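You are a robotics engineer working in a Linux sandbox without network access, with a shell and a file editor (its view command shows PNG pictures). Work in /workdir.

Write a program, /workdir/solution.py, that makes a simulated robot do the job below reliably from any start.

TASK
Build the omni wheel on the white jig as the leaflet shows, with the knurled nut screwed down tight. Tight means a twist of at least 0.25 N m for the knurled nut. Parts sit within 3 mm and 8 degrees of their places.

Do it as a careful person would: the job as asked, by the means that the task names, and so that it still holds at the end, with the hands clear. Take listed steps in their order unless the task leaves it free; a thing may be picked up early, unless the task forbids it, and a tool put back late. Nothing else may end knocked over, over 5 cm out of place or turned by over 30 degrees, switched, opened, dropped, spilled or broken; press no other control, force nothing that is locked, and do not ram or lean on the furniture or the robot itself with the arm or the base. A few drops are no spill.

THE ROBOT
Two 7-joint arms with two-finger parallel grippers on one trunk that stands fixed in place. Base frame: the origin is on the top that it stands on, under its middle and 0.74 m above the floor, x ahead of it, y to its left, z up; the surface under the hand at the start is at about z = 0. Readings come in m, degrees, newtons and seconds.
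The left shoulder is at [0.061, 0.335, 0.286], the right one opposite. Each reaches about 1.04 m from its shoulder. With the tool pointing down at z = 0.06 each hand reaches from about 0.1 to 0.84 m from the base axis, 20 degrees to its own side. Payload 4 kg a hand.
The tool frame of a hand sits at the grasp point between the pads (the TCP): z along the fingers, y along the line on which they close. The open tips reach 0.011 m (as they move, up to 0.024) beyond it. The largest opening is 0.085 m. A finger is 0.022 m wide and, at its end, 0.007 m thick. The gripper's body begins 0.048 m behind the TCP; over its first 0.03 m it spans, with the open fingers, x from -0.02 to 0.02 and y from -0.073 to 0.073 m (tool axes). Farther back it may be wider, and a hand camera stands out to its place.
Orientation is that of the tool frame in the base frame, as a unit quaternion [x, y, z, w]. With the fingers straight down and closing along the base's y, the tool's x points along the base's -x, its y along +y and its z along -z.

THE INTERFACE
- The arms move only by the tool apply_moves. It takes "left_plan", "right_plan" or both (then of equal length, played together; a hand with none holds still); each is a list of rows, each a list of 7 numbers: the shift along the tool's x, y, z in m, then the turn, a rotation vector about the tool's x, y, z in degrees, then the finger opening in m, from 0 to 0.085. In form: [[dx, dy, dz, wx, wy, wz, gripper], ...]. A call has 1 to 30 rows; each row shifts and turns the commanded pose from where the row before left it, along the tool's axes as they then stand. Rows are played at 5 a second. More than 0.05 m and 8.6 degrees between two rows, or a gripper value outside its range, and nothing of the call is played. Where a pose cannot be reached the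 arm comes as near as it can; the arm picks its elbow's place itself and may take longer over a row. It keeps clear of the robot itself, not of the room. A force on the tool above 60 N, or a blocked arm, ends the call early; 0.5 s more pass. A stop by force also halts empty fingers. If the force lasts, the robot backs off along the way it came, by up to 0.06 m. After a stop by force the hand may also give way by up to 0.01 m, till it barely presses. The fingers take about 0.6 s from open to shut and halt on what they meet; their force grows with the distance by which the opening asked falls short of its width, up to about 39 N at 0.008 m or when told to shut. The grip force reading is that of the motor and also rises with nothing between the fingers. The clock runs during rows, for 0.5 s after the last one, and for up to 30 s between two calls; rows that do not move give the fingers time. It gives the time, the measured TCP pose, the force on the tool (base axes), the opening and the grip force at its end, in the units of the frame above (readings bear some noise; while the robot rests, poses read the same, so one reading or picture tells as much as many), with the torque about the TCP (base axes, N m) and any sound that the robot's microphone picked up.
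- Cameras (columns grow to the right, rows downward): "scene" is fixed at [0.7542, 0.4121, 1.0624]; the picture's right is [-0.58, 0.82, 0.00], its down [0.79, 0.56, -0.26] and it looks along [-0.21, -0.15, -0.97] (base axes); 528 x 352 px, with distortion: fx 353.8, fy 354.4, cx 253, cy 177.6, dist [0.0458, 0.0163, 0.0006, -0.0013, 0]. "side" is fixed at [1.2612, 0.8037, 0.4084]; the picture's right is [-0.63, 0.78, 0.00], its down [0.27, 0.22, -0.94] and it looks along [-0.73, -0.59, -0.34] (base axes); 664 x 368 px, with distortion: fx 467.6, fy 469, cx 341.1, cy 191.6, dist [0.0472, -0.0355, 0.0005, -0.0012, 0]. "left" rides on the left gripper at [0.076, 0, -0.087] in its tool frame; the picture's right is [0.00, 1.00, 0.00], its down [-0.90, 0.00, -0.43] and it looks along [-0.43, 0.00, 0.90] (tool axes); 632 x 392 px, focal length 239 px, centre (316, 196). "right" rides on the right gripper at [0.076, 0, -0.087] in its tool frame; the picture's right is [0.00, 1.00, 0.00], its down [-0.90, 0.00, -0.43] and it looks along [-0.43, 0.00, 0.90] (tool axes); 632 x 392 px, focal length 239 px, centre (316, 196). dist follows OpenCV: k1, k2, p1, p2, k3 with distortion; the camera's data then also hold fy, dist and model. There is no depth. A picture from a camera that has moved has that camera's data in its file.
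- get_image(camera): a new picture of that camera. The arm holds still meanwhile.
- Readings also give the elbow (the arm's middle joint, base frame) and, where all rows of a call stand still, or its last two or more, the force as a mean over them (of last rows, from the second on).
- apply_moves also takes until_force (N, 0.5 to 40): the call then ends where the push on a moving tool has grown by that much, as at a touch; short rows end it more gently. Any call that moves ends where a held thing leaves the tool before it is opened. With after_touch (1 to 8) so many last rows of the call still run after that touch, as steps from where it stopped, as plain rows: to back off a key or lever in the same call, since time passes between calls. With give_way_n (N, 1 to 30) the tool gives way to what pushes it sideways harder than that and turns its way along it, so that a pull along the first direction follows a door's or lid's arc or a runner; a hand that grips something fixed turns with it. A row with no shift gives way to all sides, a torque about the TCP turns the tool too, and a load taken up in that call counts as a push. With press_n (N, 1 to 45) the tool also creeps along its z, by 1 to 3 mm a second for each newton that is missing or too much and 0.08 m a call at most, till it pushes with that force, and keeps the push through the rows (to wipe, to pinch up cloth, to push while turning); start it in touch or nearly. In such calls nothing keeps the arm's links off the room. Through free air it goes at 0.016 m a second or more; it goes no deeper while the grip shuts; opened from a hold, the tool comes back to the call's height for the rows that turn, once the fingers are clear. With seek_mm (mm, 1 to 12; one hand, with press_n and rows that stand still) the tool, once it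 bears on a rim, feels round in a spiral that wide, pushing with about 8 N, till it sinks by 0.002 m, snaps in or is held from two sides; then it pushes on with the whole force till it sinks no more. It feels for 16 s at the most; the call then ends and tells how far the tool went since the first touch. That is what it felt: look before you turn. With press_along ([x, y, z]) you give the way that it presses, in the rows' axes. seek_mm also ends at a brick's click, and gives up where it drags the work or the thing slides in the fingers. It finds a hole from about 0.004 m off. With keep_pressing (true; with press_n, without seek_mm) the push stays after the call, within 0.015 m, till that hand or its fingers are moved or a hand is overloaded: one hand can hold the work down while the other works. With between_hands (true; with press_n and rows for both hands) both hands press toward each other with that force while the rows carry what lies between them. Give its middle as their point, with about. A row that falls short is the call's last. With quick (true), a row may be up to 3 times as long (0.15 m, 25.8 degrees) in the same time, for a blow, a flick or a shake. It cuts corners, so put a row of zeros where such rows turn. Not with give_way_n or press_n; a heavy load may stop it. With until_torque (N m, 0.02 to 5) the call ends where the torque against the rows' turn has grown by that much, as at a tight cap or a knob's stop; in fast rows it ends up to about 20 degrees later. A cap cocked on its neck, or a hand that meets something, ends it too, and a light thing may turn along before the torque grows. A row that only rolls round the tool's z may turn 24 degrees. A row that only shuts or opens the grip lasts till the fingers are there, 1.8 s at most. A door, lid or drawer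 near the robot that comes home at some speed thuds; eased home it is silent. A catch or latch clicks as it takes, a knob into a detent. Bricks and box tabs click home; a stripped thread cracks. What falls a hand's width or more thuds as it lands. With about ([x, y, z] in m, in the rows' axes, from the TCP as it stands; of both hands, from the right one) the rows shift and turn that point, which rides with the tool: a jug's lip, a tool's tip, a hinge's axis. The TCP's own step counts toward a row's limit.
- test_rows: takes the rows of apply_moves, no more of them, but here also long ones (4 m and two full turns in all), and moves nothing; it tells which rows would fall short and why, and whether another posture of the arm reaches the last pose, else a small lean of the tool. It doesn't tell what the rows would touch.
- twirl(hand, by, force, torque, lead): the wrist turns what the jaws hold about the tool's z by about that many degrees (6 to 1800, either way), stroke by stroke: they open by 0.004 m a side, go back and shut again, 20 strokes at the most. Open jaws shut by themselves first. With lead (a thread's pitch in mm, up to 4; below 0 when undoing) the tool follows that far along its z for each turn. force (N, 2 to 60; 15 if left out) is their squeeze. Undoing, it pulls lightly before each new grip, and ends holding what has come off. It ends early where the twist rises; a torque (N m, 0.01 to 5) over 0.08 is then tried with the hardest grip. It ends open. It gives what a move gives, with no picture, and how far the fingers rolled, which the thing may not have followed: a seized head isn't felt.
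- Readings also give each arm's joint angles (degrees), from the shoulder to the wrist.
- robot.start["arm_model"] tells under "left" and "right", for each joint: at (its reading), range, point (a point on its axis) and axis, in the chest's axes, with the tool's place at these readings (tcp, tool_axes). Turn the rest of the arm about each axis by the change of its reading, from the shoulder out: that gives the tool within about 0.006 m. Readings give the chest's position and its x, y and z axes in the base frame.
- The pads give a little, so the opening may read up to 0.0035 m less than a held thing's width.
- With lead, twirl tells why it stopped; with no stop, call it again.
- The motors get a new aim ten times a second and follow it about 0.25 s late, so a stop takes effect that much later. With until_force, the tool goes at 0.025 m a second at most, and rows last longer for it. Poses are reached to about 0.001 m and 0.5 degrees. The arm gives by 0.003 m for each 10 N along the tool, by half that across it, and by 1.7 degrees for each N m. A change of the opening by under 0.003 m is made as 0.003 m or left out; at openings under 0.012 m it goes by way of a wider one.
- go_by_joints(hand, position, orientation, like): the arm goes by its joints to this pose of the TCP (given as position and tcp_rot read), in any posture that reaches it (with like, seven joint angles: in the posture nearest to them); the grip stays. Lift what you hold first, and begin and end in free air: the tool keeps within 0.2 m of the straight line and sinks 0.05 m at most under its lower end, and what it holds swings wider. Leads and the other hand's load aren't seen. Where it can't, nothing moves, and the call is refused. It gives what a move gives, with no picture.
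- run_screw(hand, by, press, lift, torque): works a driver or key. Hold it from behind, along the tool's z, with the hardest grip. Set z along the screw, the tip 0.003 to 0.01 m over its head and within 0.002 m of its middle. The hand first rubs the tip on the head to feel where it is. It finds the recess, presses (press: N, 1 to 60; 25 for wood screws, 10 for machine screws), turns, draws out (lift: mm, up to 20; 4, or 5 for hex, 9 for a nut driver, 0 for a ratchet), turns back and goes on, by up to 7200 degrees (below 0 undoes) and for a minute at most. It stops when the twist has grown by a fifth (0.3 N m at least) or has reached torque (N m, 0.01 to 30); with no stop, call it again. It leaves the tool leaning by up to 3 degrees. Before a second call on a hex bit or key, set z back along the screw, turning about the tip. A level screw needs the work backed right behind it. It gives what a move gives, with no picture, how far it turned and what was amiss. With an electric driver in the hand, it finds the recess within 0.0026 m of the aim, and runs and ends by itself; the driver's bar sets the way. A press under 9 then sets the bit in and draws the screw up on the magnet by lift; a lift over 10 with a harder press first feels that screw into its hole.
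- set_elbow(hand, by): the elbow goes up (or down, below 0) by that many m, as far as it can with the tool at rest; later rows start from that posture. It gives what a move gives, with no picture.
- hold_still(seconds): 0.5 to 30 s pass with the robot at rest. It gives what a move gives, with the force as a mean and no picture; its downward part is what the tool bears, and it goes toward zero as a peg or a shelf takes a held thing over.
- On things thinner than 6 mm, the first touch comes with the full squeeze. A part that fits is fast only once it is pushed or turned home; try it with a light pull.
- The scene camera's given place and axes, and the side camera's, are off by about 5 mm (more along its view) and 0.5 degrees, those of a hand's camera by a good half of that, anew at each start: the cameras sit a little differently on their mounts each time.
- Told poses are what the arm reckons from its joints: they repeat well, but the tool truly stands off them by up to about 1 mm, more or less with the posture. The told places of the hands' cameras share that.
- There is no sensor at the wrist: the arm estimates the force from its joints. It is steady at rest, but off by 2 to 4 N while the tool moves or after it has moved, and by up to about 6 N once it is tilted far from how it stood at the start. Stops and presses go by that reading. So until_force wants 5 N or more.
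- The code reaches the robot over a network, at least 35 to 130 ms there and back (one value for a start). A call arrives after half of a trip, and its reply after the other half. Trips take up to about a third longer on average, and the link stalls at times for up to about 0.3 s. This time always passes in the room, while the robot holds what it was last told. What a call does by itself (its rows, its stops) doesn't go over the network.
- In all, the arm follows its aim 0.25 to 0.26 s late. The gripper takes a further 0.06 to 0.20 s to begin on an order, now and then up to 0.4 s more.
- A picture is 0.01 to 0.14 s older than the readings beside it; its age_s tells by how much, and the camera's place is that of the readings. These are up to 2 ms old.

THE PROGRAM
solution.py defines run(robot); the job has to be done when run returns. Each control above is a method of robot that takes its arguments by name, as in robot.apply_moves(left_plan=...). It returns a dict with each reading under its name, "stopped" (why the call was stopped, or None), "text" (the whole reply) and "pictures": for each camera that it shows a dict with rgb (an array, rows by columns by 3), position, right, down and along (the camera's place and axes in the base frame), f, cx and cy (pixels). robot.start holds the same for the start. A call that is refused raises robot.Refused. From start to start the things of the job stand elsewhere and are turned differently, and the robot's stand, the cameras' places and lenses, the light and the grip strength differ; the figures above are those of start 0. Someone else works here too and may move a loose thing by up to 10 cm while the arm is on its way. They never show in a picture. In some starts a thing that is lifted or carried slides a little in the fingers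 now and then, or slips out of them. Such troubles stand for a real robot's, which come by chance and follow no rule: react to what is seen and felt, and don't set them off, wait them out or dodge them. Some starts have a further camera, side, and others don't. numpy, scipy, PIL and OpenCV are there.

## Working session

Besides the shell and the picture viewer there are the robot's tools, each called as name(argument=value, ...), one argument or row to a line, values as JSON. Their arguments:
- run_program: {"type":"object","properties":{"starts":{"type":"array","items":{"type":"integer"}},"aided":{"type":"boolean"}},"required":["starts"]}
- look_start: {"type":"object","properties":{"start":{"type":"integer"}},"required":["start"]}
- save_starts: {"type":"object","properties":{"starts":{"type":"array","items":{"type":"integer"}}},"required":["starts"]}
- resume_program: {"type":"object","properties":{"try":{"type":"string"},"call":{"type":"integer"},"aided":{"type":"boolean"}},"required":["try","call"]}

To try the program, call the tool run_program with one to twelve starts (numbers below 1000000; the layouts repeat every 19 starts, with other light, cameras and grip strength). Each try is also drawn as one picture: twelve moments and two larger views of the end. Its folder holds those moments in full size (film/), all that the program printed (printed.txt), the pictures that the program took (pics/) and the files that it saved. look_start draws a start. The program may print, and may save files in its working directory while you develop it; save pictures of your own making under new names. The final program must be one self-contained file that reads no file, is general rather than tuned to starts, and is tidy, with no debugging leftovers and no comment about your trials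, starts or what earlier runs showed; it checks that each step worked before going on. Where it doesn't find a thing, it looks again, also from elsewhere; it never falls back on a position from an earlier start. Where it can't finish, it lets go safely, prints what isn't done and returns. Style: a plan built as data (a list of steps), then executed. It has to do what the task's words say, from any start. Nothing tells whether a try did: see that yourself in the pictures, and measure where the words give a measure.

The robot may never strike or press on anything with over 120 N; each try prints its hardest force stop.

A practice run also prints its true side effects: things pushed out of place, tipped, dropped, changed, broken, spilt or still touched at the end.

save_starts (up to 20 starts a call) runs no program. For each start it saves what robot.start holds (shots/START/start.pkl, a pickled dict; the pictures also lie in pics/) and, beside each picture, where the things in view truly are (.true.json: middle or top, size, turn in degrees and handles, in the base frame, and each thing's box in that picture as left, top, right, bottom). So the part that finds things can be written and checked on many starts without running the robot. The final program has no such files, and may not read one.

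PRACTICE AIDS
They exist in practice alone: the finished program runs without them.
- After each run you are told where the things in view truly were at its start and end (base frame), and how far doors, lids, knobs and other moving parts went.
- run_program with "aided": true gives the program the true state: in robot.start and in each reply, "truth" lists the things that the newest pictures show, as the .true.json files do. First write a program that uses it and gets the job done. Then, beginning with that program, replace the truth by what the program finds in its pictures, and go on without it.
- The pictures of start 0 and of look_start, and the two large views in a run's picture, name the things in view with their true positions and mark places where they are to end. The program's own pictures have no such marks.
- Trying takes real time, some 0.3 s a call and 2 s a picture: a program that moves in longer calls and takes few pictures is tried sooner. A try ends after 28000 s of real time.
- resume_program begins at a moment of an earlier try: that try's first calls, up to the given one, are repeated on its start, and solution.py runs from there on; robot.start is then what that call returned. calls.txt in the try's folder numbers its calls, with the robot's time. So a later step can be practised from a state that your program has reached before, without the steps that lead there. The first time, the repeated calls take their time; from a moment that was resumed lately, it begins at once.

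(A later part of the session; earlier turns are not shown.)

```bash
cd /workdir; ls runs/057_start1011 | head -30; grep -n "STEP\|: the\|: no\|: a move\|gripped" runs/057_start1011/log.txt | cut -c1-200 | head -50; tail -45 runs/057_start1011/calls.txt | cut -c1-250; grep twirl runs/057_*/log.txt | cut -c1-220
```

```text
calls.txt
fallen021.pkl
fallen031.pkl
fallen054.pkl
film
film.png
log.txt
pics
printed.txt
solution.py
v001.pkl
v002.pkl
v003.pkl
v004.pkl
v004_calibrate_jig.fit
v005.pkl
v005_calibrate_jig.fit
v006.pkl
v006_calibrate_jig.fit
v007.pkl
v007_calibrate_jig.fit
v008.pkl
v008_calibrate_jig.fit
v009.pkl
v009_calibrate_jig.fit
v010.pkl
v010_measure_hub.fit
v011.pkl
v012.pkl
v013.pkl
1:STEP jig and parts found 0.0
19:STEP hub plate on the jig 30.7
23:    gripped hub (0, 0) err [-0.  -0.5 -0.3] F [-0.5, -0.6, 1.3] w 0.0292 g 32.1 t 45.9 [-18  42 -25 105  27  39  80]
26:hub plate on the jig: the part slipped out of the fingers
52:hub plate on the jig: no hub is found that can be taken
63:    gripped hub (0, 0) err [-0.7  0.  -0.2] F [-1.0, -2.0, 2.1] w 0.0289 g 31.9 t 199.8 [-21  48 -37  99  38  46  47]
66:hub plate on the jig: the part slipped out of the fingers
76:    gripped hub (0, 0) err [ 0.9 -0.2 -0. ] F [-0.3, -2.5, 1.5] w 0.0292 g 31.7 t 237.3 [  -1   41   -5  102    5   38 -106]
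85:STEP roller 1 in the hub plate 251.0
89:    gripped roller (0, 0) err [-0.7 -0.3  0. ] F [-1.4, -2.1, 0.4] w 0.0233 g 31.8 t 264.1 [ -5  43 -46 125  56  36   7]
100:STEP roller 2 in the hub plate 281.2
104:    gripped roller (0, 0) err [ 0.3 -0.1 -0.1] F [0.3, -2.0, 0.9] w 0.0233 g 31.7 t 289.0 [-20  42 -46 130  59  34  17]
107:roller 2 in the hub plate: the part slipped out of the fingers
117:    gripped roller (0, 0) err [ 0.  -0.1 -0.3] F [-0.8, -1.7, 0.6] w 0.0241 g 31.8 t 328.7 [ -3  40 -22 116  29  29 -18]
131:roller 2 in the hub plate: the hand didn't get where it was sent
154:    gripped roller (0, 0) err [ 0.2  0.1 -0.2] F [-1.2, -1.9, 0.3] w 0.0233 g 32.0 t 432.1 [  8  35 -31 133  49  23  10]
159:roller 2 in the hub plate: the hub isn't seen
162:roller 2 in the hub plate: the hand didn't get where it was sent
165:roller 2 in the hub plate: the hand didn't get where it was sent
168:roller 2 in the hub plate: the hand didn't get where it was sent
171:roller 2 in the hub plate: the hand didn't get where it was sent
174:roller 2 in the hub plate: the hand didn't get where it was sent
177:roller 2 in the hub plate: the hand didn't get where it was sent
180:roller 2 in the hub plate: the hand didn't get where it was sent
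183:withdrawing: the hand didn't get where it was sent
186:withdrawing: the hand didn't get where it was sent
189:withdrawing: the hand didn't get where it was sent
192:withdrawing: the hand didn't get where it was sent
195:withdrawing: the hand didn't get where it was sent
198:withdrawing: the hand didn't get where it was sent
201:withdrawing: the hand didn't get where it was sent
204:withdrawing: the hand didn't get where it was sent
207:withdrawing: the hand didn't get where it was sent
210:withdrawing: the hand didn't get where it was sent
279 501.0 s apply_moves
280 502.4 s apply_moves
281 505.5 s apply_moves
282 505.5 s get_image
283 506.8 s apply_moves
284 508.4 s apply_moves
285 509.7 s apply_moves
286 513.2 s apply_moves
287 513.2 s get_image
288 514.5 s apply_moves
289 516.0 s apply_moves
290 517.4 s apply_moves
291 520.9 s apply_moves
292 520.9 s get_image
293 522.1 s apply_moves
294 523.6 s apply_moves
295 525.0 s apply_moves
296 528.4 s apply_moves
297 528.5 s get_image
298 529.7 s apply_moves
299 531.3 s apply_moves
300 532.7 s apply_moves
301 536.2 s apply_moves
302 536.3 s get_image
303 537.5 s apply_moves
304 538.9 s apply_moves
305 540.3 s apply_moves
306 543.8 s apply_moves
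307 543.9 s get_image
308 545.1 s apply_moves
309 546.5 s apply_moves
310 547.9 s apply_moves
311 551.1 s apply_moves
312 551.2 s get_image
313 552.4 s apply_moves
314 553.9 s apply_moves
315 555.3 s apply_moves
316 558.6 s apply_moves
317 558.6 s get_image
318 559.9 s apply_moves
319 561.5 s apply_moves
320 562.9 s apply_moves
321 566.2 s apply_moves
322 566.3 s get_image
323 567.5 s apply_moves
runs/057_start104/log.txt:    twirl 360 0.3024 [None, 1343.7, 360.0, 4, [0.3, 0.5, -0.2]]
runs/057_start104/log.txt:    twirl 720 0.3024 [None, 1411.4, 720.0, 6, [0.5, -0.2, 2.0]]
runs/057_start104/log.txt:    twirl 720 0.3024 [None, 1479.0, 720.0, 6, [1.0, 0.9, 1.4]]
runs/057_start104/log.txt:    twirl 699 0.3024 ['the twist at the wrist rose to the torque asked for', 1515.3, 231.0, 4, [0.4, 1.4, 1.2]]
runs/057_start104/log.txt:    twirl 360 0.3024 ['the twist at the wrist rose to the torque asked for', 1535.4, 11.0, 2, [0.3, 1.8, 1.3]]
runs/057_start104/log.txt:    twirl 360 0.3024 ['the twist at the wrist rose to the torque asked for', 1554.7, 2.0, 2, [1.4, -0.7, 1.2]]
runs/057_start12/log.txt:    twirl 360 0.45 [None, 1400.5, 360.0, 4, [-0.7, -0.2, 0.9]]
runs/057_start12/log.txt:    twirl 720 0.45 [None, 1469.0, 720.0, 6, [0.0, -0.5, -0.2]]
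runs/057_start12/log.txt:    twirl 720 0.45 [None, 1536.8, 720.0, 6, [-0.4, -1.5, -0.1]]
runs/057_start12/log.txt:    twirl 663 0.45 ['the twist at the wrist rose to the torque asked for', 1573.4, 245.0, 4, [-1.2, 0.1, -0.8]]
runs/057_start12/log.txt:    twirl 360 0.45 ['the twist at the wrist rose to the torque asked for', 1593.4, 8.0, 2, [-0.4, -0.6, -0.1]]
runs/057_start12/log.txt:    twirl 360 0.45 ['the twist at the wrist rose to the torque asked for', 1613.2, 12.0, 2, [-0.1, -0.8, 1.2]]
runs/057_start2/log.txt:    twirl 360 0.3332 [None, 1795.1, 360.0, 4, [-0.8, -1.0, 0.1]]
runs/057_start2/log.txt:    twirl 720 0.3332 [None, 1863.5, 720.0, 6, [-0.9, 0.2, 1.5]]
runs/057_start2/log.txt:    twirl 720 0.3332 [None, 1931.3, 720.0, 6, [-1.8, -0.1, 2.3]]
runs/057_start2/log.txt:    twirl 600 0.3332 ['the twist at the wrist rose to the torque asked for', 1968.1, 227.0, 4, [-0.3, 0.9, 2.4]]
runs/057_start2/log.txt:    twirl 360 0.3332 ['the twist at the wrist rose to the torque asked for', 1988.5, 11.0, 2, [-0.4, -0.6, 1.5]]
runs/057_start2/log.txt:    twirl 360 0.3332 ['the twist at the wrist rose to the torque asked for', 2008.7, 11.0, 2, [-1.3, 0.6, 1.1]]
runs/057_start3/log.txt:    twirl 360 0.45 [None, 1699.1, 360.0, 3, [0.4, 1.7, -1.0]]
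runs/057_start3/log.txt:    twirl 720 0.45 [None, 1768.1, 720.0, 6, [0.1, 2.5, -0.6]]
runs/057_start3/log.txt:    twirl 720 0.45 [None, 1835.7, 720.0, 6, [-0.2, 2.0, -1.7]]
runs/057_start3/log.txt:    twirl 720 0.45 ['the twist at the wrist rose to the torque asked for', 1872.3, 262.0, 4, [1.0, 1.6, -0.5]]
runs/057_start3/log.txt:    twirl 360 0.45 ['the twist at the wrist rose to the torque asked for', 1892.6, 17.0, 2, [0.6, 1.7, -0.5]]
runs/057_start3/log.txt:    twirl 360 0.45 ['the twist at the wrist rose to the torque asked for', 1913.1, 12.0, 2, [0.6, 1.0, -1.0]]
runs/057_start408/log.txt:    twirl 360 0.3388 [None, 1537.9, 360.0, 3, [0.9, 2.3, -0.3]]
runs/057_start408/log.txt:    twirl 720 0.3388 [None, 1609.5, 720.0, 6, [-0.4, 1.6, 0.6]]
runs/057_start408/log.txt:    twirl 720 0.3388 [None, 1677.4, 720.0, 6, [-1.0, 1.1, 0.4]]
runs/057_start408/log.txt:    twirl 720 0.3388 ['the twist at the wrist rose to the torque asked for', 1715.8, 253.0, 4, [0.3, 2.3, 1.4]]
runs/057_start408/log.txt:    twirl 360 0.3388 ['the twist at the wrist rose to the torque asked for', 1736.8, 2.0, 2, [-1.4, 2.9, -1.0]]
runs/057_start408/log.txt:    twirl 360 0.3388 ['the twist at the wrist rose to the torque asked for', 1757.8, 17.0, 2, [-0.7, 1.8, -0.4]]
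runs/057_start7/log.txt:    twirl 360 0.45 [None, 1311.2, 360.0, 3, [-0.5, 1.4, -1.2]]
runs/057_start7/log.txt:    twirl 720 0.45 [None, 1378.8, 720.0, 6, [-0.3, 1.0, -0.9]]
runs/057_start7/log.txt:    twirl 720 0.45 [None, 1446.6, 720.0, 6, [-1.6, 0.1, 0.1]]
runs/057_start7/log.txt:    twirl 720 0.45 ['the twist at the wrist rose to the torque asked for', 1482.9, 236.0, 4, [-2.1, 0.0, 0.6]]
runs/057_start7/log.txt:    twirl 360 0.45 ['the twist at the wrist rose to the torque asked for', 1501.9, 2.0, 2, [-2.6, -0.6, 0.9]]
runs/057_start7/log.txt:    twirl 360 0.45 ['the twist at the wrist rose to the torque asked for', 1521.4, 1.0, 2, [-0.7, -1.0, 0.1]]
```

```bash
cd /workdir; sed -n 115,162p runs/057_start1011/log.txt | cut -c1-220; cat dev/z_dev.py; cat dev/z_drop2.py
```

```text
    down 0.008  err [ 0.3  0.1 -0.8] F [-0.8, -0.9, 0.6] w 0.0303 g 0.1 t 326.5 
    down 0.0  err [ 0.  -0.1 -0.2] F [-0.8, -1.7, 0.7] w 0.0303 g 0.2 t 327.5 
    gripped roller (0, 0) err [ 0.  -0.1 -0.3] F [-0.8, -1.7, 0.6] w 0.0241 g 31.8 t 328.7 [ -3  40 -22 116  29  29 -18]
  v47 held roller [487.6 250.6  72.9] yaw 107.7 d [-1.5 -0.4 -0.7  0.  -0.5 -0.1] q 0.22 n 88
  v47 wide roller [491.2 252.9  78. ] yaw 107.8 d [ 2.6  0.2 -5.9  0.  -1.5 -0.1] q 0.37 n 86
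      SLID
  v47 measure hub [505.2 201.9  19.4] yaw 36.1 d [ 0.1 -0.6  0.1 -0.  -0.   0.1] q 0.70 n 786
    lower 9  err [-0.4  1.8  2.3] F [-2.0, 1.6, 10.7] w 0.0241 g 31.3 t 336.8 
    WIGGLE (0.0, 1.6, 0.0)  err [-0.1  2.2  2. ] F [-2.0, 2.3, 10.2] w 0.0241 g 32.0 t 339.4 
    WIGGLE (1.0, 0.0, 0.0)  err [-0.1  2.2  0.9] F [-1.0, 2.2, 7.0] w 0.0244 g 31.4 t 341.3 
    lower 3  err [0.1 1.3 1.6] F [-1.3, 2.0, 8.3] w 0.0244 g 32.4 t 342.5 
    WIGGLE (0.0, 1.6, 0.0)  err [-0.1  1.1  1.6] F [-2.6, 2.2, 9.7] w 0.0237 g 32.0 t 345.1 
    WIGGLE (1.0, 0.0, 0.0)  err [-0.1  1.1  1.5] F [-2.5, 2.1, 9.4] w 0.0237 g 31.4 t 347.0 
    lower 0  err [0.3 1.5 4. ] F [-3.9, 3.5, 14.9] w 0.0237 g 32.0 t 348.0 
    WIGGLE (0.0, 1.6, 0.0)  err [1.6 1.9 2.6] F [-1.6, 3.7, 10.5] w 0.0241 g 32.0 t 350.6 
    WIGGLE (1.0, 0.0, 0.0)  err [1.3 1.6 2. ] F [-1.6, 3.7, 10.3] w 0.0241 g 31.8 t 352.5 
roller 2 in the hub plate: the hand didn't get where it was sent
  v48 held roller [445.4 310.4  52.3] yaw 115.8 d [ 0.5 -0.1  0.2  0.  -0.   0. ] q 0.20 n 83
  v48 wide roller [444.1 309.8  51.8] yaw 115.8 d [-0.9 -0.1  0.6  0.   6.4  0.1] q 0.22 n 76
    lower 32  err [-0.2  0.3 -0.5] F [-0.6, -0.5, 0.5] w 0.0237 g 31.5 t 362.2 
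    lower 28  err [-0.2 -0.8  0.3] F [-1.3, -0.5, 1.0] w 0.0237 g 32.7 t 363.1 
    lower 24  err [ 0.4  0.  -0.3] F [-1.9, -0.6, 0.6] w 0.0237 g 32.3 t 364.3 
    lower 20  err [-0.1  0.2  0.2] F [-1.3, -1.3, 0.2] w 0.0237 g 31.1 t 365.3 
    lower 16  err [-0.1  0.  -0.1] F [-1.5, -1.2, 0.3] w 0.0237 g 31.7 t 366.5 
    lower 12  err [ 0.   0.1 -0.7] F [-1.9, -2.0, 0.1] w 0.0237 g 32.0 t 367.4 
    lower 8  err [0.  0.2 0.1] F [-1.7, -2.5, 0.2] w 0.0237 g 31.3 t 368.4 
    lower 4  err [0.5 0.4 0.7] F [-1.0, -2.5, 1.3] w 0.0237 g 31.7 t 369.6 
    lower 0  err [0.5 0.2 4.5] F [-1.1, -2.0, 9.0] w 0.0237 g 31.6 t 370.8 
    let go roller  err [1.  0.3 4.7] F [-0.4, -1.5, 0.0] w 0.03 g 0.1 t 372.9 [ -4  37 -10 119  18  24 -47]
leaflet 0.8367142677307129 [ 0.552 -0.13   0.   ] -170.0
     id [('washer', 0.55), ('nut', 0.73)]
     id [('washer', 0.88), ('nut', 0.5)]
     id [('middle', 0.32), ('middle', 0.68)]
survey [] [('nut', 649, 299, 0, 0), ('roller', 261, 261, 18, 2), ('roller', 312, 259, 18, 2), ('roller', 208, 260, 18, -2), ('roller', 261, 175, 18, 2), ('roller', 208, 179, 18, 3), ('washer', 577, 138, 0, 0), ('roller',
  TRUTH roller unknown [(0.543, 0.237, 0.02, -130.0, 83)] loose 9/9
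  FALLEN 54 roller mid [543.7 237.   18.7] yaw 43 tilt 11 q 0.56 close 3 known False
  v55 measure roller [311.7 174.9  17.9] yaw -0.5 d [-0.4 -0.4 -0.1  0.   0.  -2.2] q 0.61 n 141
    down 0.008  err [-0.1 -0.5 -0. ] F [-0.9, -2.3, 0.4] w 0.0303 g 0.1 t 429.9 
    down 0.0  err [ 0.2  0.1 -0.2] F [-1.4, -1.9, 0.3] w 0.0303 g 0.1 t 430.9 
    gripped roller (0, 0) err [ 0.2  0.1 -0.2] F [-1.2, -1.9, 0.3] w 0.0233 g 32.0 t 432.1 [  8  35 -31 133  49  23  10]
  v56 held roller [489.2 249.7  71.6] yaw 108.6 d [-0.4 -0.1  0.3  0.   0.3 -0.4] q 0.66 n 87
  v56 wide roller [489.1 249.6  71.5] yaw 108.6 d [-0.5 -0.1  0.5  0.   0.5 -0.4] q 0.66 n 86
  v56 measure hub [505.8 200.9  19. ] yaw 39.3 d [-0.1 -1.2 -0.4  0.   0.   3.2] q 0.24 n 756
      rejected
roller 2 in the hub plate: the hub isn't seen
  v57 held roller [445.3 309.8  51.9] yaw 115.9 d [ 0.   0.   0.   0.   0.  -0.1] q 0.54 n 87
  v57 wide roller [445.3 309.9  52. ] yaw 115.9 d [ 0.1  0.  -0.   0.   0.1 -0.1] q 0.54 n 87
roller 2 in the hub plate: the hand didn't get where it was sent


# ---- dev only
import pickle
np.set_printoptions(suppress=True, linewidth=200, legacy="1.25")
_SEEN = []
def keep(view):
    if not hasattr(view, "n"):
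        _SEEN.append(0); view.n = len(_SEEN)
        pickle.dump(dict(rgb=view.rgb.astype(np.uint8), told=view.told, camera=view.camera, focal=view.focal, centre=view.centre, tool=view.tool, opening=view.opening), open(f"v{view.n:03d}.pkl", "wb"))
    return view.n
def note(what, kind, fit, view):
    n = keep(view)
    pickle.dump((kind, fit.guess, fit.pose, fit.spread, fit.axes, [(next(k for k in SHAPES if SHAPES[k] is s), p) for s, p in fit.others]), open(f"v{n:03d}_{what}_{kind}.fit", "wb"))
    T = fit.pose
    _LOG.write(f"  v{n} {what} {kind} {(T[:3,3]*1000).round(1)} yaw {yaw_of(T):.1f} d {(fit.state*fit.spread*[1000,1000,1000,1,1,1]).round(1)} q {fit.quality:.2f} n {fit.count}\n")
def say(what, arg, arm, goal, *more):
    _LOG.write(f"    {what} {arg} {more or ''} err {((arm.tool[:3,3]-goal[:3,3])*1000).round(1)} F {arm.reply[arm.hand+'_force']} w {arm.width} g {arm.reply[arm.hand+'_grip_force']} t {arm.reply['t']} {np.round(arm.reply[arm.hand+'_joint angles']).astype(int) if what in('gripped','let go') else ''}\n")
def snap(robot, arm):
    keep(arm.look()); robot.get_image(camera="scene"); _LOG.write(f"  snap v{len(_SEEN)}\n")
_LOG = open("log.txt", "w", buffering=1)
_print = print
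def print(*a):
    _print(*a, file=_LOG)
    if isinstance(a[0], str) and (": " in a[0][:45] or a[0].startswith("The wheel")) and not a[0].startswith(("t:", " ")) and "\n" not in a[0]: _print(*a)
def fallen(job, kind, views, close, fit):
    room = job.room; n = len(_SEEN)
    ids = [keep(v) for v in views], [keep(v) for v in close]
    pickle.dump(dict(kind=kind, ids=ids, pose=fit.pose, q=fit.quality, things=[(t.kind, t.pose, t.fixed) for t in room.things], leaflet=room.leaflet, tray=room.tray, truth=getattr(job, "_truth", None), near=job.last_place.get(kind)), open(f"fallen{len(_SEEN):03d}.pkl", "wb"))
    print(f"  FALLEN {len(_SEEN)} {kind} mid {(carry(fit.pose, fit.shape.middle) * 1000).round(1)} yaw {yaw_of(fit.pose):.0f} tilt {angle_between(fit.pose[:3, 2], UP):.0f} q {fit.quality:.2f} close {len(close)} known {room._known}")


# ---- dev only: lets parts fall on purpose near the jig, to try the recovery
TRIES = 10
_NAMES = dict(hub="hub plate", middle="middle plate", cover="cover plate", washer="thrust washer", nut="knurled nut", roller="wheel roller")
_travel, _carry_out = Job.travel, Job.carry_out
def _drop(self, why):
    arm = self.arm; self._mode -= 1; kind = self.held.kind; at = (arm.tool @ self.in_hand)[:3, 3]
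    _LOG.write(f"INJECT {why} {kind} at {at.round(3)} off {length((at - self.room.jig.place)[:2]) * 1000:.0f}\n")
    self.robot.apply_moves(**{arm.hand + "_plan": [[0, 0, 0, 0, 0, 0, min(arm.width + 0.012, WIDE)]] * 3})
    arm.play([np.zeros(6)] * 2, arm.aim)
def snap(robot, arm):
    pass
_search = Job.search
def search(self):
    views = _search(self); kind = self.to_do[0].kind
    if kind:
        t = self.robot.get_image(camera="scene").get("truth") or []
        t += self.robot.get_image(camera=self.arm.hand).get("truth") or []
        t = {(*x["centre"], x["yaw"], x["tilt"]) for x in t if x["name"] == _NAMES[kind]}
        self._truth = t
        if kind == "roller":
            known = [x.place for x in self.room.things if x.kind == kind]
            _LOG.write(f"  TRUTH roller unknown {[x for x in t if min([length(k - x[:3]) for k in known] + [1]) > 0.008]} loose {len(self.room.loose(kind))}/{self.wanted().count(kind)}\n")
        else: _LOG.write(f"  TRUTH {kind} {t} survey {[(x.place * 1000).round() for x in self.room.loose(kind)]}\n")
    return views
def travel(self, goal, opening=None):
    if self.held and self._mode > 0 and length((goal[:3, 3] - self.room.jig.place)[:2]) < 0.1 and self.held.kind == self.to_do[0].kind and sys._getframe(1).f_code.co_name == "bring":
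        arm = self.arm
        goals = self.room.route(arm, goal, hand_solid(arm.width, (self.held.shape, self.in_hand)), self.held)
        way = arm.way(goals, 0.005)
        far = dict(hub=0.085, middle=0.1, cover=0.1, washer=0.075, nut=0.075, roller=0.07)[self.held.kind]
        if self._rng.random() < 0.35: far = 0.3
        near = [k for k, t in enumerate(way) if length(((t @ self.in_hand)[:3, 3] - self.room.jig.place)[:2]) < far]
        if near:
            k = near[int(self._rng.integers(len(near)))]
            arm.move(*[g for g in goals if any(g is w for w in way[:k])], way[k]); _drop(self, "late")
    return _travel(self, goal, opening)
def carry_out(self, step):
    if not hasattr(self, "_rng"): self._rng = np.random.default_rng(int(self.robot.start["pictures"]["scene"]["rgb"].sum()) + 1)
    self._mode = int(self._rng.random() < 0.1) if step.kind == "roller" else 2
    return _carry_out(self, step)
import sys
Job.travel, Job.carry_out, Job.search = travel, carry_out, search
```

View /workdir/runs/057_start1011/film.png

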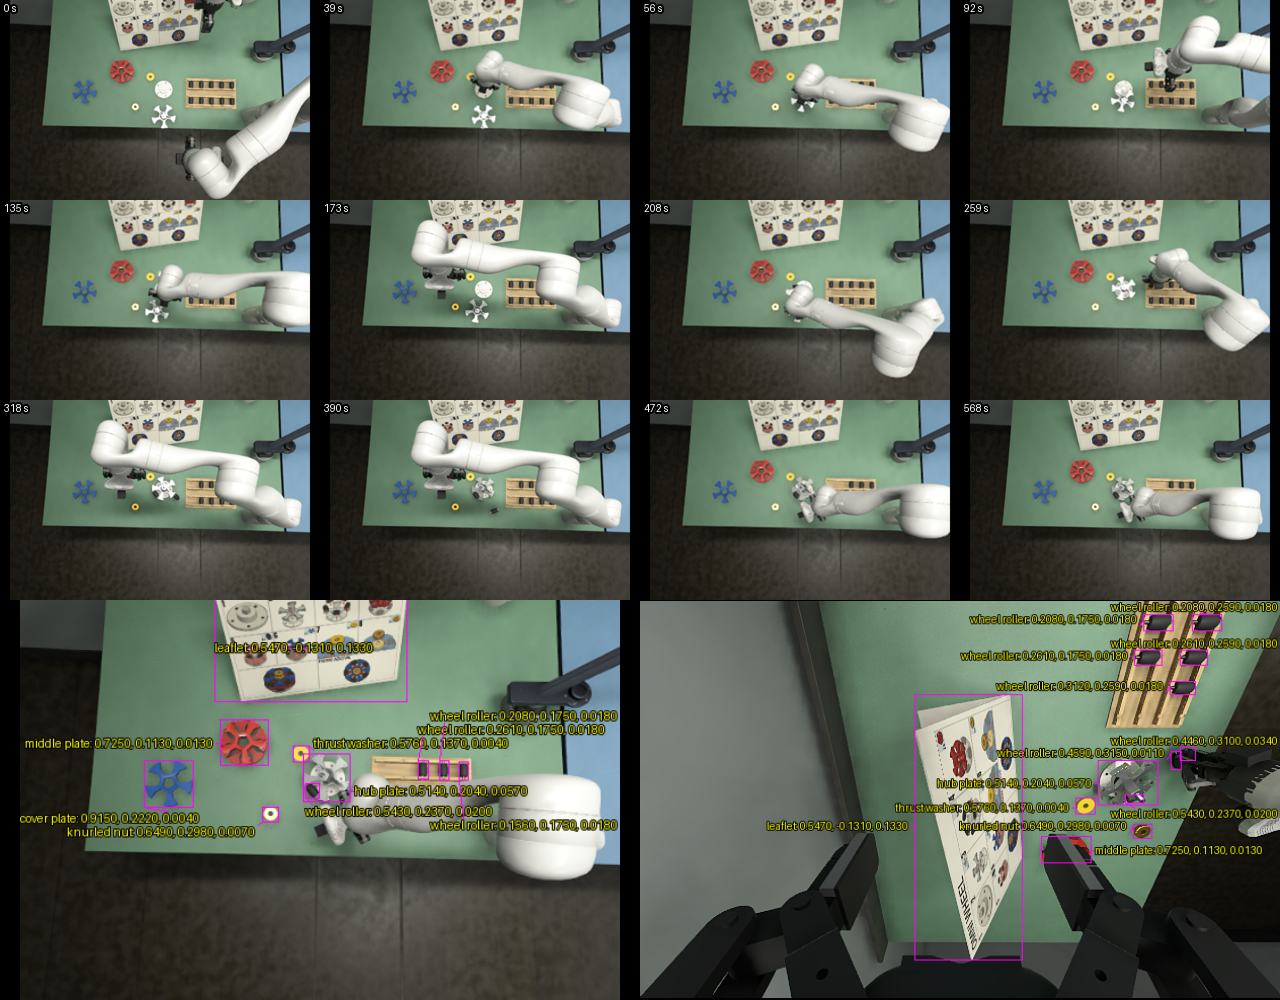

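```bash
cd /workdir; awk '/STEP nut started/,/STEP nut/' runs/057_start2/log.txt | head -0; grep -n "STEP" runs/057_start2/log.txt | tail -4; awk '/STEP.*nut/{f=1} f' runs/057_start2/log.txt | grep -v "^survey\|^leaflet\|     id \|    lower\|    down" | cut -c1-190 | head -90
```

```text
347:STEP cover plate on the middle plate 857.0
424:STEP washer on the stud 1092.4
481:STEP nut started on the stud 1243.8
688:STEP nut screwed down tight 1797.6
STEP nut started on the stud 1243.8
  v150 measure nut [904.3  68.7   0. ] yaw 0.0 d [ 1.9 -0.2  0.   0.   0.   0. ] q 0.62 n 147
    gripped nut (33, 1) err [0.3 0.5 0.5] F [-0.8, 0.7, 0.8] w 0.0367 g 24.2 t 1253.7 [ 11  79 -32  31  43  43 -18]
  v151 held nut [714.7 145.3  43.2] yaw 1.4 d [ 1.4 -0.1 -2.   0.   0.7  0.1] q 0.72 n 103
  v151 wide nut [714.9 145.3  45.5] yaw 1.5 d [ 2.7 -0.2 -3.9  0.   1.8 -0. ] q 0.76 n 113
    let go nut  err [ 0.   0.  -0.2] F [0.3, 1.7, 0.9] w 0.0473 g 0.1 t 1266.2 [ 15  52  -3  94  53   4 -55]
  v152 measure nut [714.7 144.4  -0.1] yaw 1.2 d [-0.3 -0.6 -0.1  0.   0.   0. ] q 0.60 n 139
    gripped nut (0, 0) err [ 0.5 -0.3  0.9] F [-0.4, -0.2, 1.0] w 0.0367 g 23.5 t 1276.3 [ 10  69 -20  43  20  70 -10]
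  v153 heldU nut [715.6 144.7  55.5] yaw 1.2 d [ 0.5  0.2 -1.2  0.3 -1.8  0. ] q 0.40 n 178
  v153 wideU nut [719.3 143.9  59.7] yaw 1.3 d [ 4.2  0.1 -5.4  0.  -2.6 -0. ] q 0.47 n 161
  v153 held nut [714.5 144.9  39.8] yaw 1.2 d [-0.3  0.3  0.2  0.  -0.   0. ] q 0.67 n 99
  v153 wide nut [714.5 144.9  39.8] yaw 1.2 d [-0.4  0.3  0.3  0.  -0.1  0. ] q 0.66 n 99
INJECT late nut at [0.47  0.207 0.096] off 35
    None [0.4708 0.2068 0.1249] 0.0 1287.3
nut started on the stud: the part slipped out of the fingers
  TRUTH nut {(0.47, 0.208, 0.073, 93.0, 8)} survey []
  FALLEN 164 nut mid [469.6 208.2  73.2] yaw 43 tilt 8 q 0.65 close 3 known False
  v165 measure nut [470.4 207.6  66.2] yaw 43.4 d [-0.2 -0.1  0.   0.   0.   0. ] q 0.65 n 138
    gripped nut (8, 0) err [ 0.2  0.3 -0.1] F [-2.0, 0.0, 1.9] w 0.0381 g 24.1 t 1345.8 [  5  29 -14 116  14  28  33]
  v166 heldU nut [469.1 206.4 124. ] yaw 43.6 d [ 2.  -0.4 -3.1  0.2 -4.2 -0. ] q 0.47 n 178
  v166 wideU nut [469.7 205.3 125.2] yaw 43.5 d [  2.3  -0.5  -4.3   0.  -11.9   0. ] q 0.51 n 179
  v166 held nut [469.8 208.  105.8] yaw 43.4 d [-0.5 -0.2  0.7 -0.3 -0.1 -0. ] q 0.68 n 103
  v166 wide nut [469.6 208.3 105.3] yaw 43.5 d [-0.9 -0.2  1.2  0.  -0.5  0. ] q 0.68 n 101
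INJECT late nut at [0.444 0.249 0.104] off 76
    None [0.442  0.2499 0.1309] 0.0 1353.0
nut started on the stud: the part slipped out of the fingers
  TRUTH nut {(0.458, 0.261, 0.007, 73.0, 0)} survey [array([457., 262.,   0.])]
  FALLEN 172 nut mid [507.2 202.8  71.7] yaw 116 tilt 22 q 0.36 close 3 known True
  v173 measure nut [457.6 260.9  -0. ] yaw 0.0 d [ 0.8 -1.2 -0.   0.   0.   0. ] q 0.63 n 85
    gripped nut (9, 1) err [0.2 0.3 0.2] F [-0.8, 1.1, 0.9] w 0.0367 g 23.9 t 1403.8 [-12  39 -22 120  21  19  36]
  v174 held nut [444.5 310.9  40.8] yaw 6.7 d [-0.5 -0.3 -0.8  0.1 -3.6 -0. ] q 0.53 n 107
  v174 wide nut [443.7 311.8  39.2] yaw 6.8 d [-1.5 -0.3  0.7  0.  -6.9 -0. ] q 0.56 n 111
    let go nut  err [-0.1  0.4  2.5] F [-1.7, 0.3, 2.3] w 0.0473 g 0.0 t 1415.9 [-24  38 -24 126  19  12  40]
  v175 measure nut [445.5 310.2  -0.1] yaw 6.8 d [ 0.6  0.2 -0.1  0.   0.   0. ] q 0.58 n 143
    gripped nut (0, 0) err [ 0.4  0.1 -0.3] F [-1.7, -0.8, 2.5] w 0.0367 g 23.8 t 1425.1 [-10  39 -18 117  25  27  27]
  v176 heldU nut [445.5 311.   56.8] yaw 6.8 d [-0.8 -0.2 -1.9  0.2 -0.5  0. ] q 0.42 n 167
  v176 wideU nut [448.  307.8  58.3] yaw 7.2 d [ 2.3 -0.2 -3.5  0.  -8.9 -0. ] q 0.45 n 176
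  v176 held nut [445.5 310.9  39.9] yaw 6.8 d [-0.6 -0.1  0.8 -0.1 -0.   0. ] q 0.67 n 97
  v176 wide nut [445.3 311.   39.6] yaw 6.8 d [-0.8 -0.   1.1  0.  -0.2  0. ] q 0.67 n 97
  v177 held nut [483.8 229.8  95.3] yaw 6.7 d [-0.5 -0.1  0.7 -0.1 -0.2  0. ] q 0.63 n 97
  v177 wide nut [483.5 230.1  94.7] yaw 6.7 d [-0.9 -0.1  1.3  0.  -0.5  0. ] q 0.63 n 98
  v177 measure hub [505.7 198.7  19.2] yaw 36.4 d [-1.5 -2.5 -0.1  0.   0.  -0.7] q 0.21 n 97
      rejected
nut started on the stud: the hub isn't seen
  v178 held nut [443.8 310.9  40. ] yaw 17.0 d [-0.1  0.   0.1 -0.1 -0.1  0. ] q 0.70 n 97
  v178 wide nut [443.8 310.9  40. ] yaw 17.0 d [-0.2  0.   0.1  0.  -0.2  0. ] q 0.70 n 97
    let go nut  err [ 0.4 -0.2  0.1] F [-0.5, 0.0, 2.9] w 0.0473 g 0.0 t 1444.9 [ -8  38 -15 117  21  27  20]
  TRUTH nut {(0.446, 0.31, 0.007, 92.0, 0)} survey [array([446., 310.,   0.])]
  v182 measure nut [446.2 309.2   0.1] yaw 0.0 d [ 0.6 -1.   0.1  0.   0.   0. ] q 0.59 n 139
    gripped nut (0, 0) err [-0.   0.3  0.2] F [-1.5, -1.2, 2.8] w 0.0381 g 24.2 t 1470.2 [  6  37   4 118  -6  25 -87]
  v183 heldU nut [446.3 310.2  56.5] yaw 0.1 d [ 0.3 -0.1 -2.2 -0.3 -2.8 -0.1] q 0.36 n 186
  v183 wideU nut [446.3 314.1  59.8] yaw -0.0 d [ 3.8 -0.1 -5.5  0.  -6.  -0. ] q 0.45 n 182
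  v183 held nut [446.6 309.8  39.7] yaw 0.0 d [ 0.2  0.1  0.4 -0.  -0.2 -0. ] q 0.69 n 105
  v183 wide nut [446.5 309.7  39.6] yaw 0.0 d [ 0.1  0.1  0.5  0.  -0.3 -0. ] q 0.69 n 103
  v184 held nut [509.6 167.3  96.1] yaw 7.0 d [ 0.4  0.1  0.2 -0.  -0.1  0. ] q 0.67 n 102
  v184 wide nut [509.6 167.4  96.1] yaw 7.0 d [ 0.4  0.1  0.2  0.  -0.   0. ] q 0.68 n 102
  v184 measure hub [504.3 201.4  19.3] yaw 38.7 d [-1.   0.4  0.  -0.  -0.   1.6] q 0.15 n 116
      rejected
nut started on the stud: the hub isn't seen
  v185 held nut [474.6  84.9  39.2] yaw -63.6 d [-0.2  0.   0.2  0.1 -0.1  0. ] q 0.70 n 102
  v185 wide nut [474.5  84.9  39.1] yaw -63.6 d [-0.3  0.   0.4  0.  -0.2  0. ] q 0.70 n 102
    let go nut  err [0.4 0.1 0.2] F [-1.8, 0.0, 1.8] w 0.0484 g 0.1 t 1494.1 [ 25  45  -9  99  12  38 -67]
  TRUTH nut {(0.476, 0.085, 0.007, 29.0, 0)} survey [array([474.,  86.,   0.])]
  FALLEN 191 nut mid [519.2 185.6  66.7] yaw 70 tilt 41 q 0.39 close 3 known False
  v192 measure nut [476.1  85.6  -0. ] yaw 0.0 d [ 1.7 -0.3 -0.   0.   0.   0. ] q 0.61 n 141
    gripped nut (0, 0) err [-0.1  0.4  0.1] F [-2.3, -0.2, 2.8] w 0.0367 g 23.2 t 1533.8 [  9  50 -35  98  39  44  42]
  v193 heldU nut [475.8  85.1  55.8] yaw -0.2 d [ 0.7  0.3 -0.8 -0.1 -1.1  0. ] q 0.28 n 168
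  v193 wideU nut [474.9  81.7  60.3] yaw -0.2 d [ 4.   0.2 -5.3  0.  -2.4  0. ] q 0.33 n 156
  v193 held nut [476.   86.2  40.6] yaw -0.2 d [-0.2  0.3  0.2 -0.  -0.2  0. ] q 0.50 n 99
  v193 wide nut [476.1  86.1  40.6] yaw -0.2 d [-0.2  0.2  0.2  0.  -0.3 -0. ] q 0.49 n 98
  v194 held nut [508.9 235.7  91.4] yaw 7.1 d [ 0.5  0.4  4.4  0.3  1.7 -0.1] q 0.65 n 99
  v194 wide nut [509.1 236.8  89.9] yaw 7.1 d [-0.6  0.4  5.9  0.   0.8 -0. ] q 0.66 n 102
  v194 measure hub [506.9 200.2  19.2] yaw 38.4 d [ 0.4 -2.1 -0.   0.   0.   1.3] q 0.16 n 104
      rejected
nut started on the stud: the hub isn't seen
  v195 held nut [505.4 325.5  39.3] yaw 18.2 d [-0.5 -0.2  0.8  0.2 -0.2  0. ] q 0.70 n 99
  v195 wide nut [505.3 325.8  38.9] yaw 18.2 d [-0.8 -0.1  1.2  0.  -0.5  0. ] q 0.70 n 99
    let go nut  err [0.3 0.  0.3] F [-1.9, -0.2, 2.8] w 0.0473 g 0.1 t 1554.7 [-19  46 -32 105  38  41  52]
  TRUTH nut {(0.506, 0.325, 0.007, 48.0, 0)} survey [array([504., 325.,   0.])]
  v199 measure nut [505.4 324.9   0. ] yaw 0.0 d [ 1.4 -0.   0.   0.   0.   0. ] q 0.63 n 139
    gripped nut (0, 0) err [-0.1 -0.  -0.2] F [-1.0, 1.3, 2.0] w 0.0372 g 23.8 t 1580.5 [  0  41  -2 106   2  33 -93]
  v200 heldU nut [505.9 327.8  57.9] yaw 0.1 d [ 1.9  0.1 -3.2 -0.4 -5.6 -0. ] q 0.39 n 177
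  v200 wideU nut [505.9 328.6  59. ] yaw 0.0 d [ 2.5  0.  -4.3  0.  -6.7 -0. ] q 0.42 n 175
  v200 held nut [505.9 325.1  40.2] yaw -0.0 d [-0.   0.1  0.3 -0.2 -0.2  0. ] q 0.63 n 103
  v200 wide nut [505.8 325.   40.2] yaw 0.0 d [-0.1  0.   0.4  0.  -0.4 -0. ] q 0.63 n 101
  v201 held nut [508.7 166.7  95.7] yaw 7.1 d [ 0.1  0.1  0.3 -0.1 -0.2 -0. ] q 0.68 n 103
  v201 wide nut [508.7 166.6  95.7] yaw 7.1 d [ 0.   0.   0.4  0.  -0.2 -0. ] q 0.69 n 103
  v201 measure hub [505.3 202.2  19.2] yaw 39.4 d [ 0.2  0.5 -0.  -0.   0.   2.3] q 0.17 n 116
      rejected
nut started on the stud: the hub isn't seen
```

```bash
cd /workdir; awk '/STEP.*cover/{f=1} /STEP.*washer/{f=0} f' runs/057_start3/log.txt | grep -v "^leaflet\|     id \|    lower\|    down" | cut -c1-190 | head -70; cat dev/b2_parts.py; cat dev/e1_grips.py
```

```text
STEP cover plate on the middle plate 900.2
  v108 measure cover [ 252.4 -307.    -0.5] yaw 61.7 d [ 0.3  0.4 -0.5  0.   0.  -0.2] q 0.70 n 732
    gripped cover (9, 1) err [-0.7 -0.3  0.5] F [1.1, 0.8, -0.4] w 0.046 g 32.5 t 908.5 [  6  32  -7 143  24  15 -10]
  v109 held cover [ 325.2 -260.3   38.8] yaw 68.8 d [ 0.1 -0.   0.2  0.  -0.1  0. ] q 0.68 n 540
  v109 wide cover [ 325.2 -260.3   38.8] yaw 68.8 d [ 0.1 -0.   0.2  0.  -0.1  0. ] q 0.68 n 540
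    let go cover  err [-0.1 -0.1 -0. ] F [-0.3, 0.8, 0.5] w 0.0499 g 0.1 t 919.0 [  7  36 -14 128  23  28  -8]
  v110 measure cover [ 324.5 -260.5   -0.1] yaw 68.6 d [-0.6  0.3 -0.1  0.   0.  -0.5] q 0.74 n 724
    gripped cover (0, 0) err [0.6 0.3 0.7] F [-0.3, 0.8, 1.9] w 0.0455 g 32.5 t 928.2 [  8  33  -9 137  25  12  -8]
INJECT late cover at [ 0.408 -0.246  0.11 ] off 97
    None [ 0.4174 -0.2395  0.1348] 0.0 938.4
cover plate on the middle plate: the part slipped out of the fingers
survey ['cover'] [('nut', 77, -169, 0, 0), ('washer', 462, -294, 0, 0)]
survey ['cover'] [('nut', 77, -169, 0, 0), ('washer', 462, -294, 0, 0)]
survey ['cover'] [('nut', 77, -169, 0, 0), ('washer', 462, -294, 0, 0)]
  TRUTH cover {(0.401, -0.253, 0.034, -79.0, 31)} survey []
  FALLEN 121 cover mid [ 401.1 -251.3   34. ] yaw -156 tilt 31 q 0.67 close 3 known False
  v122 measure cover [ 402.7 -249.8   30.7] yaw -156.4 d [-0.1 -0.3  0.1  0.   0.  -0. ] q 0.64 n 730
    gripped cover (6, 1) err [ 0.4  0.1 -0.3] F [0.9, 0.3, -0.3] w 0.0145 g 33.9 t 1007.4 [ -1  32  -8 128  -3  22  24]
  v123 held cover [ 325.  -170.1   39.8] yaw -134.8 d [-0.3 -0.1 -0.2 -0.4  0.1 -0. ] q 0.66 n 614
  v123 wide cover [ 325.  -170.2   39.8] yaw -135.0 d [-0.3 -0.1 -0.1  0.  -0.1  0. ] q 0.64 n 615
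    let go cover  err [-0.1 -0.1  0.1] F [-0.1, 1.5, -3.0] w 0.0184 g 0.1 t 1019.6 [ 31  46  -6 109  10  56   1]
  v124 measure cover [ 325.  -170.4   -0.3] yaw -134.9 d [ 0.3  0.3 -0.3  0.   0.  -0. ] q 0.73 n 722
    gripped cover (0, 0) err [-0.2  0.3 -0.1] F [-1.0, 0.2, 0.5] w 0.0453 g 32.4 t 1029.0 [ 27  34  -5 130  11  16   3]
INJECT late cover at [ 0.392 -0.208  0.112] off 103
    None [ 0.4006 -0.201   0.1349] 0.0 1038.0
cover plate on the middle plate: the part slipped out of the fingers
survey ['cover'] [('washer', 462, -294, 0, 0), ('nut', 77, -169, 0, 0)]
survey ['cover'] [('washer', 462, -294, 0, 0), ('nut', 77, -169, 0, 0)]
survey ['cover'] [('washer', 462, -294, 0, 0), ('nut', 77, -169, 0, 0)]
  TRUTH cover {(0.389, -0.208, 0.035, -74.0, 33)} survey []
  FALLEN 135 cover mid [ 495.8 -202.5   51.8] yaw 1 tilt 0 q 0.71 close 3 known False
cover plate on the middle plate: no cover is found that can be taken
survey ['cover'] [('washer', 461, -294, 0, 0), ('nut', 77, -169, 0, 0)]
survey ['cover'] [('washer', 461, -294, 0, 0), ('nut', 77, -169, 0, 0)]
survey ['cover'] [('washer', 461, -294, 0, 0), ('nut', 77, -169, 0, 0)]
  TRUTH cover {(0.389, -0.208, 0.035, -74.0, 33)} survey []
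  FALLEN 146 cover mid [ 495.6 -202.5   51.7] yaw 1 tilt 0 q 0.70 close 3 known False
cover plate on the middle plate: no cover is found that can be taken
survey ['cover'] [('washer', 462, -294, 0, 0), ('nut', 77, -169, 0, 0)]
survey ['cover'] [('washer', 462, -294, 0, 0), ('nut', 77, -170, 0, 0)]
survey ['cover'] [('washer', 462, -294, 0, 0), ('nut', 77, -170, 0, 0)]
  TRUTH cover {(0.389, -0.208, 0.035, -74.0, 33)} survey []
  FALLEN 157 cover mid [ 495.7 -202.5   51.6] yaw 1 tilt 0 q 0.69 close 3 known False
cover plate on the middle plate: no cover is found that can be taken
survey ['cover'] [('washer', 462, -294, 0, 0), ('nut', 78, -169, 0, 0)]
survey ['cover'] [('washer', 462, -294, 0, 0), ('nut', 78, -169, 0, 0)]
survey ['cover'] [('washer', 462, -294, 0, 0), ('nut', 78, -169, 0, 0)]
  TRUTH cover {(0.389, -0.208, 0.035, -74.0, 33)} survey []
  FALLEN 168 cover mid [ 388.7 -206.4   34.6] yaw 75 tilt 34 q 0.63 close 3 known False
  v169 measure cover [ 390.8 -206.2   31.2] yaw 75.6 d [ 0.1  0.2 -0.1  0.   0.   0.1] q 0.60 n 622
    gripped cover (1, 1) err [-0.3  0.6 -0.1] F [0.9, 0.3, 1.0] w 0.0147 g 33.6 t 1321.7 [ 30  29  14 120 -13  31  -6]
  v170 held cover [384.8 -80.3  39.5] yaw 90.2 d [ 0.1 -0.5  0.2 -0.  -0.1 -0.3] q 0.79 n 306
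  v170 wide cover [384.8 -80.3  39.5] yaw 90.2 d [ 0.1 -0.5  0.2  0.  -0.1 -0.3] q 0.79 n 306
    let go cover  err [0.2 0.3 0.2] F [0.1, 0.0, -3.3] w 0.0184 g 0.0 t 1334.4 [ 35  61   8  69 -13  83  -6]
  v171 measure cover [385.6 -79.8  -0. ] yaw 90.1 d [ 0.2 -0.6 -0.   0.   0.   0.4] q 0.71 n 713
    gripped cover (0, 0) err [0.1 0.4 0.6] F [0.6, 0.6, 0.4] w 0.0455 g 32.8 t 1344.3 [ 47  39  13 116 -18  28  -2]
  v172 held cover [ 433.6 -202.6   95.4] yaw 72.5 d [-1.4 -0.5  0.3  0.   0.1 -0.1] q 0.70 n 552
  v172 wide cover [ 433.6 -202.7   95.4] yaw 72.5 d [-1.4 -0.4  0.3  0.   0.1 -0.2] q 0.70 n 552
  v172 measure middle [ 495.7 -202.4   31. ] yaw 0.5 d [ 0.3  0.2  0.3  0.   0.  -0.1] q 0.69 n 774
    let go cover  err [-0.1 -0.   0.3] F [-1.1, 0.2, -0.7] w 0.0497 g 0.1 t 1360.9 [ 31  36  22 105 -19  42   1]
  v173 measure cover [ 495.7 -202.3   56. ] yaw 0.2 d [ 0.   0.1  0.   0.   0.  -0.3] q 0.76 n 586
   seat miss [0.03 0.15 0.  ]
POCKET = [(22.9, 8.85), (37.0, 17.9), (56.9, 17.9), (56.0, 24.45), (53.9, 28.7)]
SEATED_POCKET = POCKET[:2] + [(47.5, 17.9), (47.5, 24.45), (53.6, 24.45), (53.6, 17.9)] + POCKET[2:]
BARREL = [(z, 12.05 - 2.35 * (z / 16.4) ** 2) for z in np.linspace(-16.4, 16.4, 13)]
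SCREWS = [prism(circle(3.3, 36 * heading(72 * k)[:2], 12), 5.2, 6.2) for k in range(5)]

SHAPES = {
    "jig": Shape([lathe([(0, 45.9), (5.2, 45.9)]), lathe([(5.2, 22.1), (20, 22.1)]), prism(pentagon(7.4), 20, 29.5)]
                 + SCREWS),
    "hub": Shape([prism(star(SEATED_POCKET, 0), 0, 11), prism(pentagon(12.7), 11, 42.4),
                  lathe([(42.4, 5.9), (61.6, 5.9), (62.6, 5.1)])]),
    "middle": Shape([prism(star(POCKET, 0), 0, 9.5, pentagon(13.5)),
                     prism(star(SEATED_POCKET, 36), 9.5, 25, pentagon(13.5))]),
    "cover": Shape([prism(star(POCKET, 36), 0, 8, pentagon(13.5))]),
    "washer": Shape([lathe([(0, 20.9), (8, 20.9)], circle(6.6, corners=24))]),
    "nut": Shape([lathe([(0, 15.2), (4, 15.2), (4, 18.6), (14.2, 17.9)], circle(6.6, corners=24))]),
    "roller": Shape([lathe(BARREL), lathe([(-23.2, 2.5), (23.2, 2.5)])], axes=turn([90, 0, 0])),
}
UPTURNED = pose(UP * 14.2 * MM, turn([180, 0, 0]))  # the nut with its collar on top


# ---------------------------------------------------------------- how each part is held and where it goes (mm)

# A grasp: the tool's pose on the part, the part's width there, how wide the fingers open to get there, and how
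# awkward it is. A part is built in only with a grasp that is not awkward at all; else it is put down and taken anew.
Grasp = namedtuple("Grasp", "tool width opening awkward")
MOST_TILT = 63
ANY_TILT = range(-45, MOST_TILT + 1, 3)


def pinches(point, way, width, depth, room, tilts, awkward=0):
    """Grasps that reach so deep under a point of a part's top, with the tool's x pointing this way."""
    for tilt in tilts:
        # A tilted finger dips into the part with one corner; that corner's cut is centred on the point.
        axes, slope, sign = tool_axes(way, heading(way)[:2] * tilt), np.tan(np.radians(abs(tilt))), np.copysign(1, tilt)
        behind = depth * slope
        ahead = min(FINGER_WIDTH * np.hypot(1, slope) - behind, depth / max(slope, 1e-6))
        tips = point - UP * depth + sign * (axes[:, 0] * FINGER_WIDTH - heading(way) * (ahead - behind)) / 2
        yield Grasp(backed(pose(tips * MM, axes), tip_reach(width * MM)), width * MM, (width + room) * MM,
                    awkward + (tilt != 0))


def hub_grasps():
    for angle, flip in itertools.product(range(0, 360, 72), (90, -90)):
        yield from pinches(1.5 * heading(angle) + UP * 42.4, angle + flip, 28.5, 20, 20, ANY_TILT)


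def plate_grasps(top, depth, most_tilt):
    """Upright fingers wedge into two pockets. Tilted ones would ride up there, so they take the neck of an arm."""
    slight, steep = range(-most_tilt, most_tilt + 1, 3), [tilt for tilt in ANY_TILT if abs(tilt) >= 30]
    for angle, flip in itertools.product(range(0, 360, 72), (0, 180)):
        yield from pinches(10.6 * heading(angle + 36) + UP * top, angle + 36 + flip, 48.5, depth, 22, slight)
        yield from pinches(32.1 * heading(angle) + UP * top, angle + flip, 13.8, 6.3, 9, steep)


def disc_grasps(top, width, depth, tilts=ANY_TILT):
    for way in range(0, 360, 15):
        yield from pinches(UP * top, way, width, depth, 16, tilts)


def nut_grasps():
    """An upturned nut is taken with the hand as flat as can be, so that the hand can swing it over."""
    yield from disc_grasps(14.2, 37.6, 9.5)
    for grasp in disc_grasps(10.2, 37.6, 8.5, range(39, MOST_TILT + 1, 3)):
        yield grasp._replace(tool=UPTURNED @ grasp.tool, awkward=2 + MOST_TILT - round(tilt_of(grasp.tool)))


def roller_grasps():
    """The fingers take the barrel, leaning round it if need be; in a tight place the axle's ends, or only the top."""
    for way, tilt in itertools.product((90, -90), ANY_TILT):
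        axes, depth = tool_axes(way, heading(way + 90)[:2] * tilt), 6 * MM * (1 - abs(tilt) / 75)
        yield Grasp(backed(pose(axes=axes), tip_reach(24 * MM) - depth), 24 * MM, 30.5 * MM, 0)
    for way in (0, 180):
        yield from pinches(UP * 5, way, 46.4, 10, 7, ANY_TILT, awkward=1)
        for skew, aside in itertools.product(range(-35, 36, 7), (0, -2, 2, -4, 4)):
            yield from pinches(UP * 5 + heading(way + skew) * aside, way + skew, 46.4 - skew ** 2 / 250, 10, 7,
                               (0, -10, 10, -20, 20), awkward=2 + abs(skew) * 0.4 + abs(aside))
    for way, aside in itertools.product((90, -90), (0, -4, 4)):
        yield from pinches(UP * 12 + heading(90) * aside, way, 22, 6.5, 6, ANY_TILT, awkward=25 + abs(aside))


GRASPS = {
    "hub": list(hub_grasps()),
    "middle": list(plate_grasps(25, 12, 18)),
    "cover": list(plate_grasps(8, 6.3, 9)),
    "washer": list(disc_grasps(8, 41.8, 6.3)),
    "nut": list(nut_grasps()),
    "roller": list(roller_grasps()),
}

# How a part goes in: the poses on its seat that are alike, how high over it and how far aside the hand looks from,
# the heights at which it feels for a hindrance, how it wiggles then (x, y, turn), and how far the fingers let go.
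Way = namedtuple("Way", "turns hover aside stages wiggle release")
FIFTHS, ANY_TURN = [level(yaw=yaw) for yaw in range(0, 360, 72)], [level(yaw=yaw) for yaw in range(0, 360, 15)]
LEANING = [pose(axes=turn([0, 18, 0])) @ level(yaw=yaw) for yaw in (0, 180)]
WAYS = {
    "hub": Way(FIFTHS, 35, 0, (12, 6, 0), (1.2, 1.2, 3), 12),
    "roller": Way(LEANING, 45, 0, (15, 9, 3, 0), (1.0, 1.6, 0), 6),
    "middle": Way(FIFTHS, 64, 60, (54, 47, 34, 28, 12, 5, 0), (1.2, 1.2, 2), 8),
    "cover": Way(FIFTHS, 40, 60, (29, 22, 12, 6, 3, 0), (1.2, 1.2, 2), 4),
    "washer": Way(ANY_TURN, 32, 35, (21, 15, 8, 0), (1.5, 1.5, 0), 10),
    "nut": Way(ANY_TURN, 16, 35, (5,), (0, 0, 0), 10),
}

Step = namedtuple("Step", "name action kind base seat")


def roller_steps(base, first_pocket, height):
    return [Step(f"roller {k + 1} in the {base} plate", "build", "roller", base,
                 level(yaw=first_pocket + 72 * k) @ level(50.55 * MM, 0, height * MM)) for k in range(5)]


PLAN = [
    Step("jig and parts found", "prepare", None, None, None),
    Step("hub plate on the jig", "build", "hub", "jig", level(z=20 * MM)),
    *roller_steps("hub", 0, 8),
    Step("middle plate on the hub", "build", "middle", "hub", level(z=11 * MM)),
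    *roller_steps("middle", 36, 22),
    Step("cover plate on the middle plate", "build", "cover", "middle", level(z=25 * MM)),
    Step("washer on the stud", "build", "washer", "hub", level(z=44 * MM)),
    Step("nut started on the stud", "start_nut", "nut", "hub", level(z=61 * MM)),
    Step("nut screwed down tight", "tighten", None, "hub", level(z=52 * MM)),
]
```

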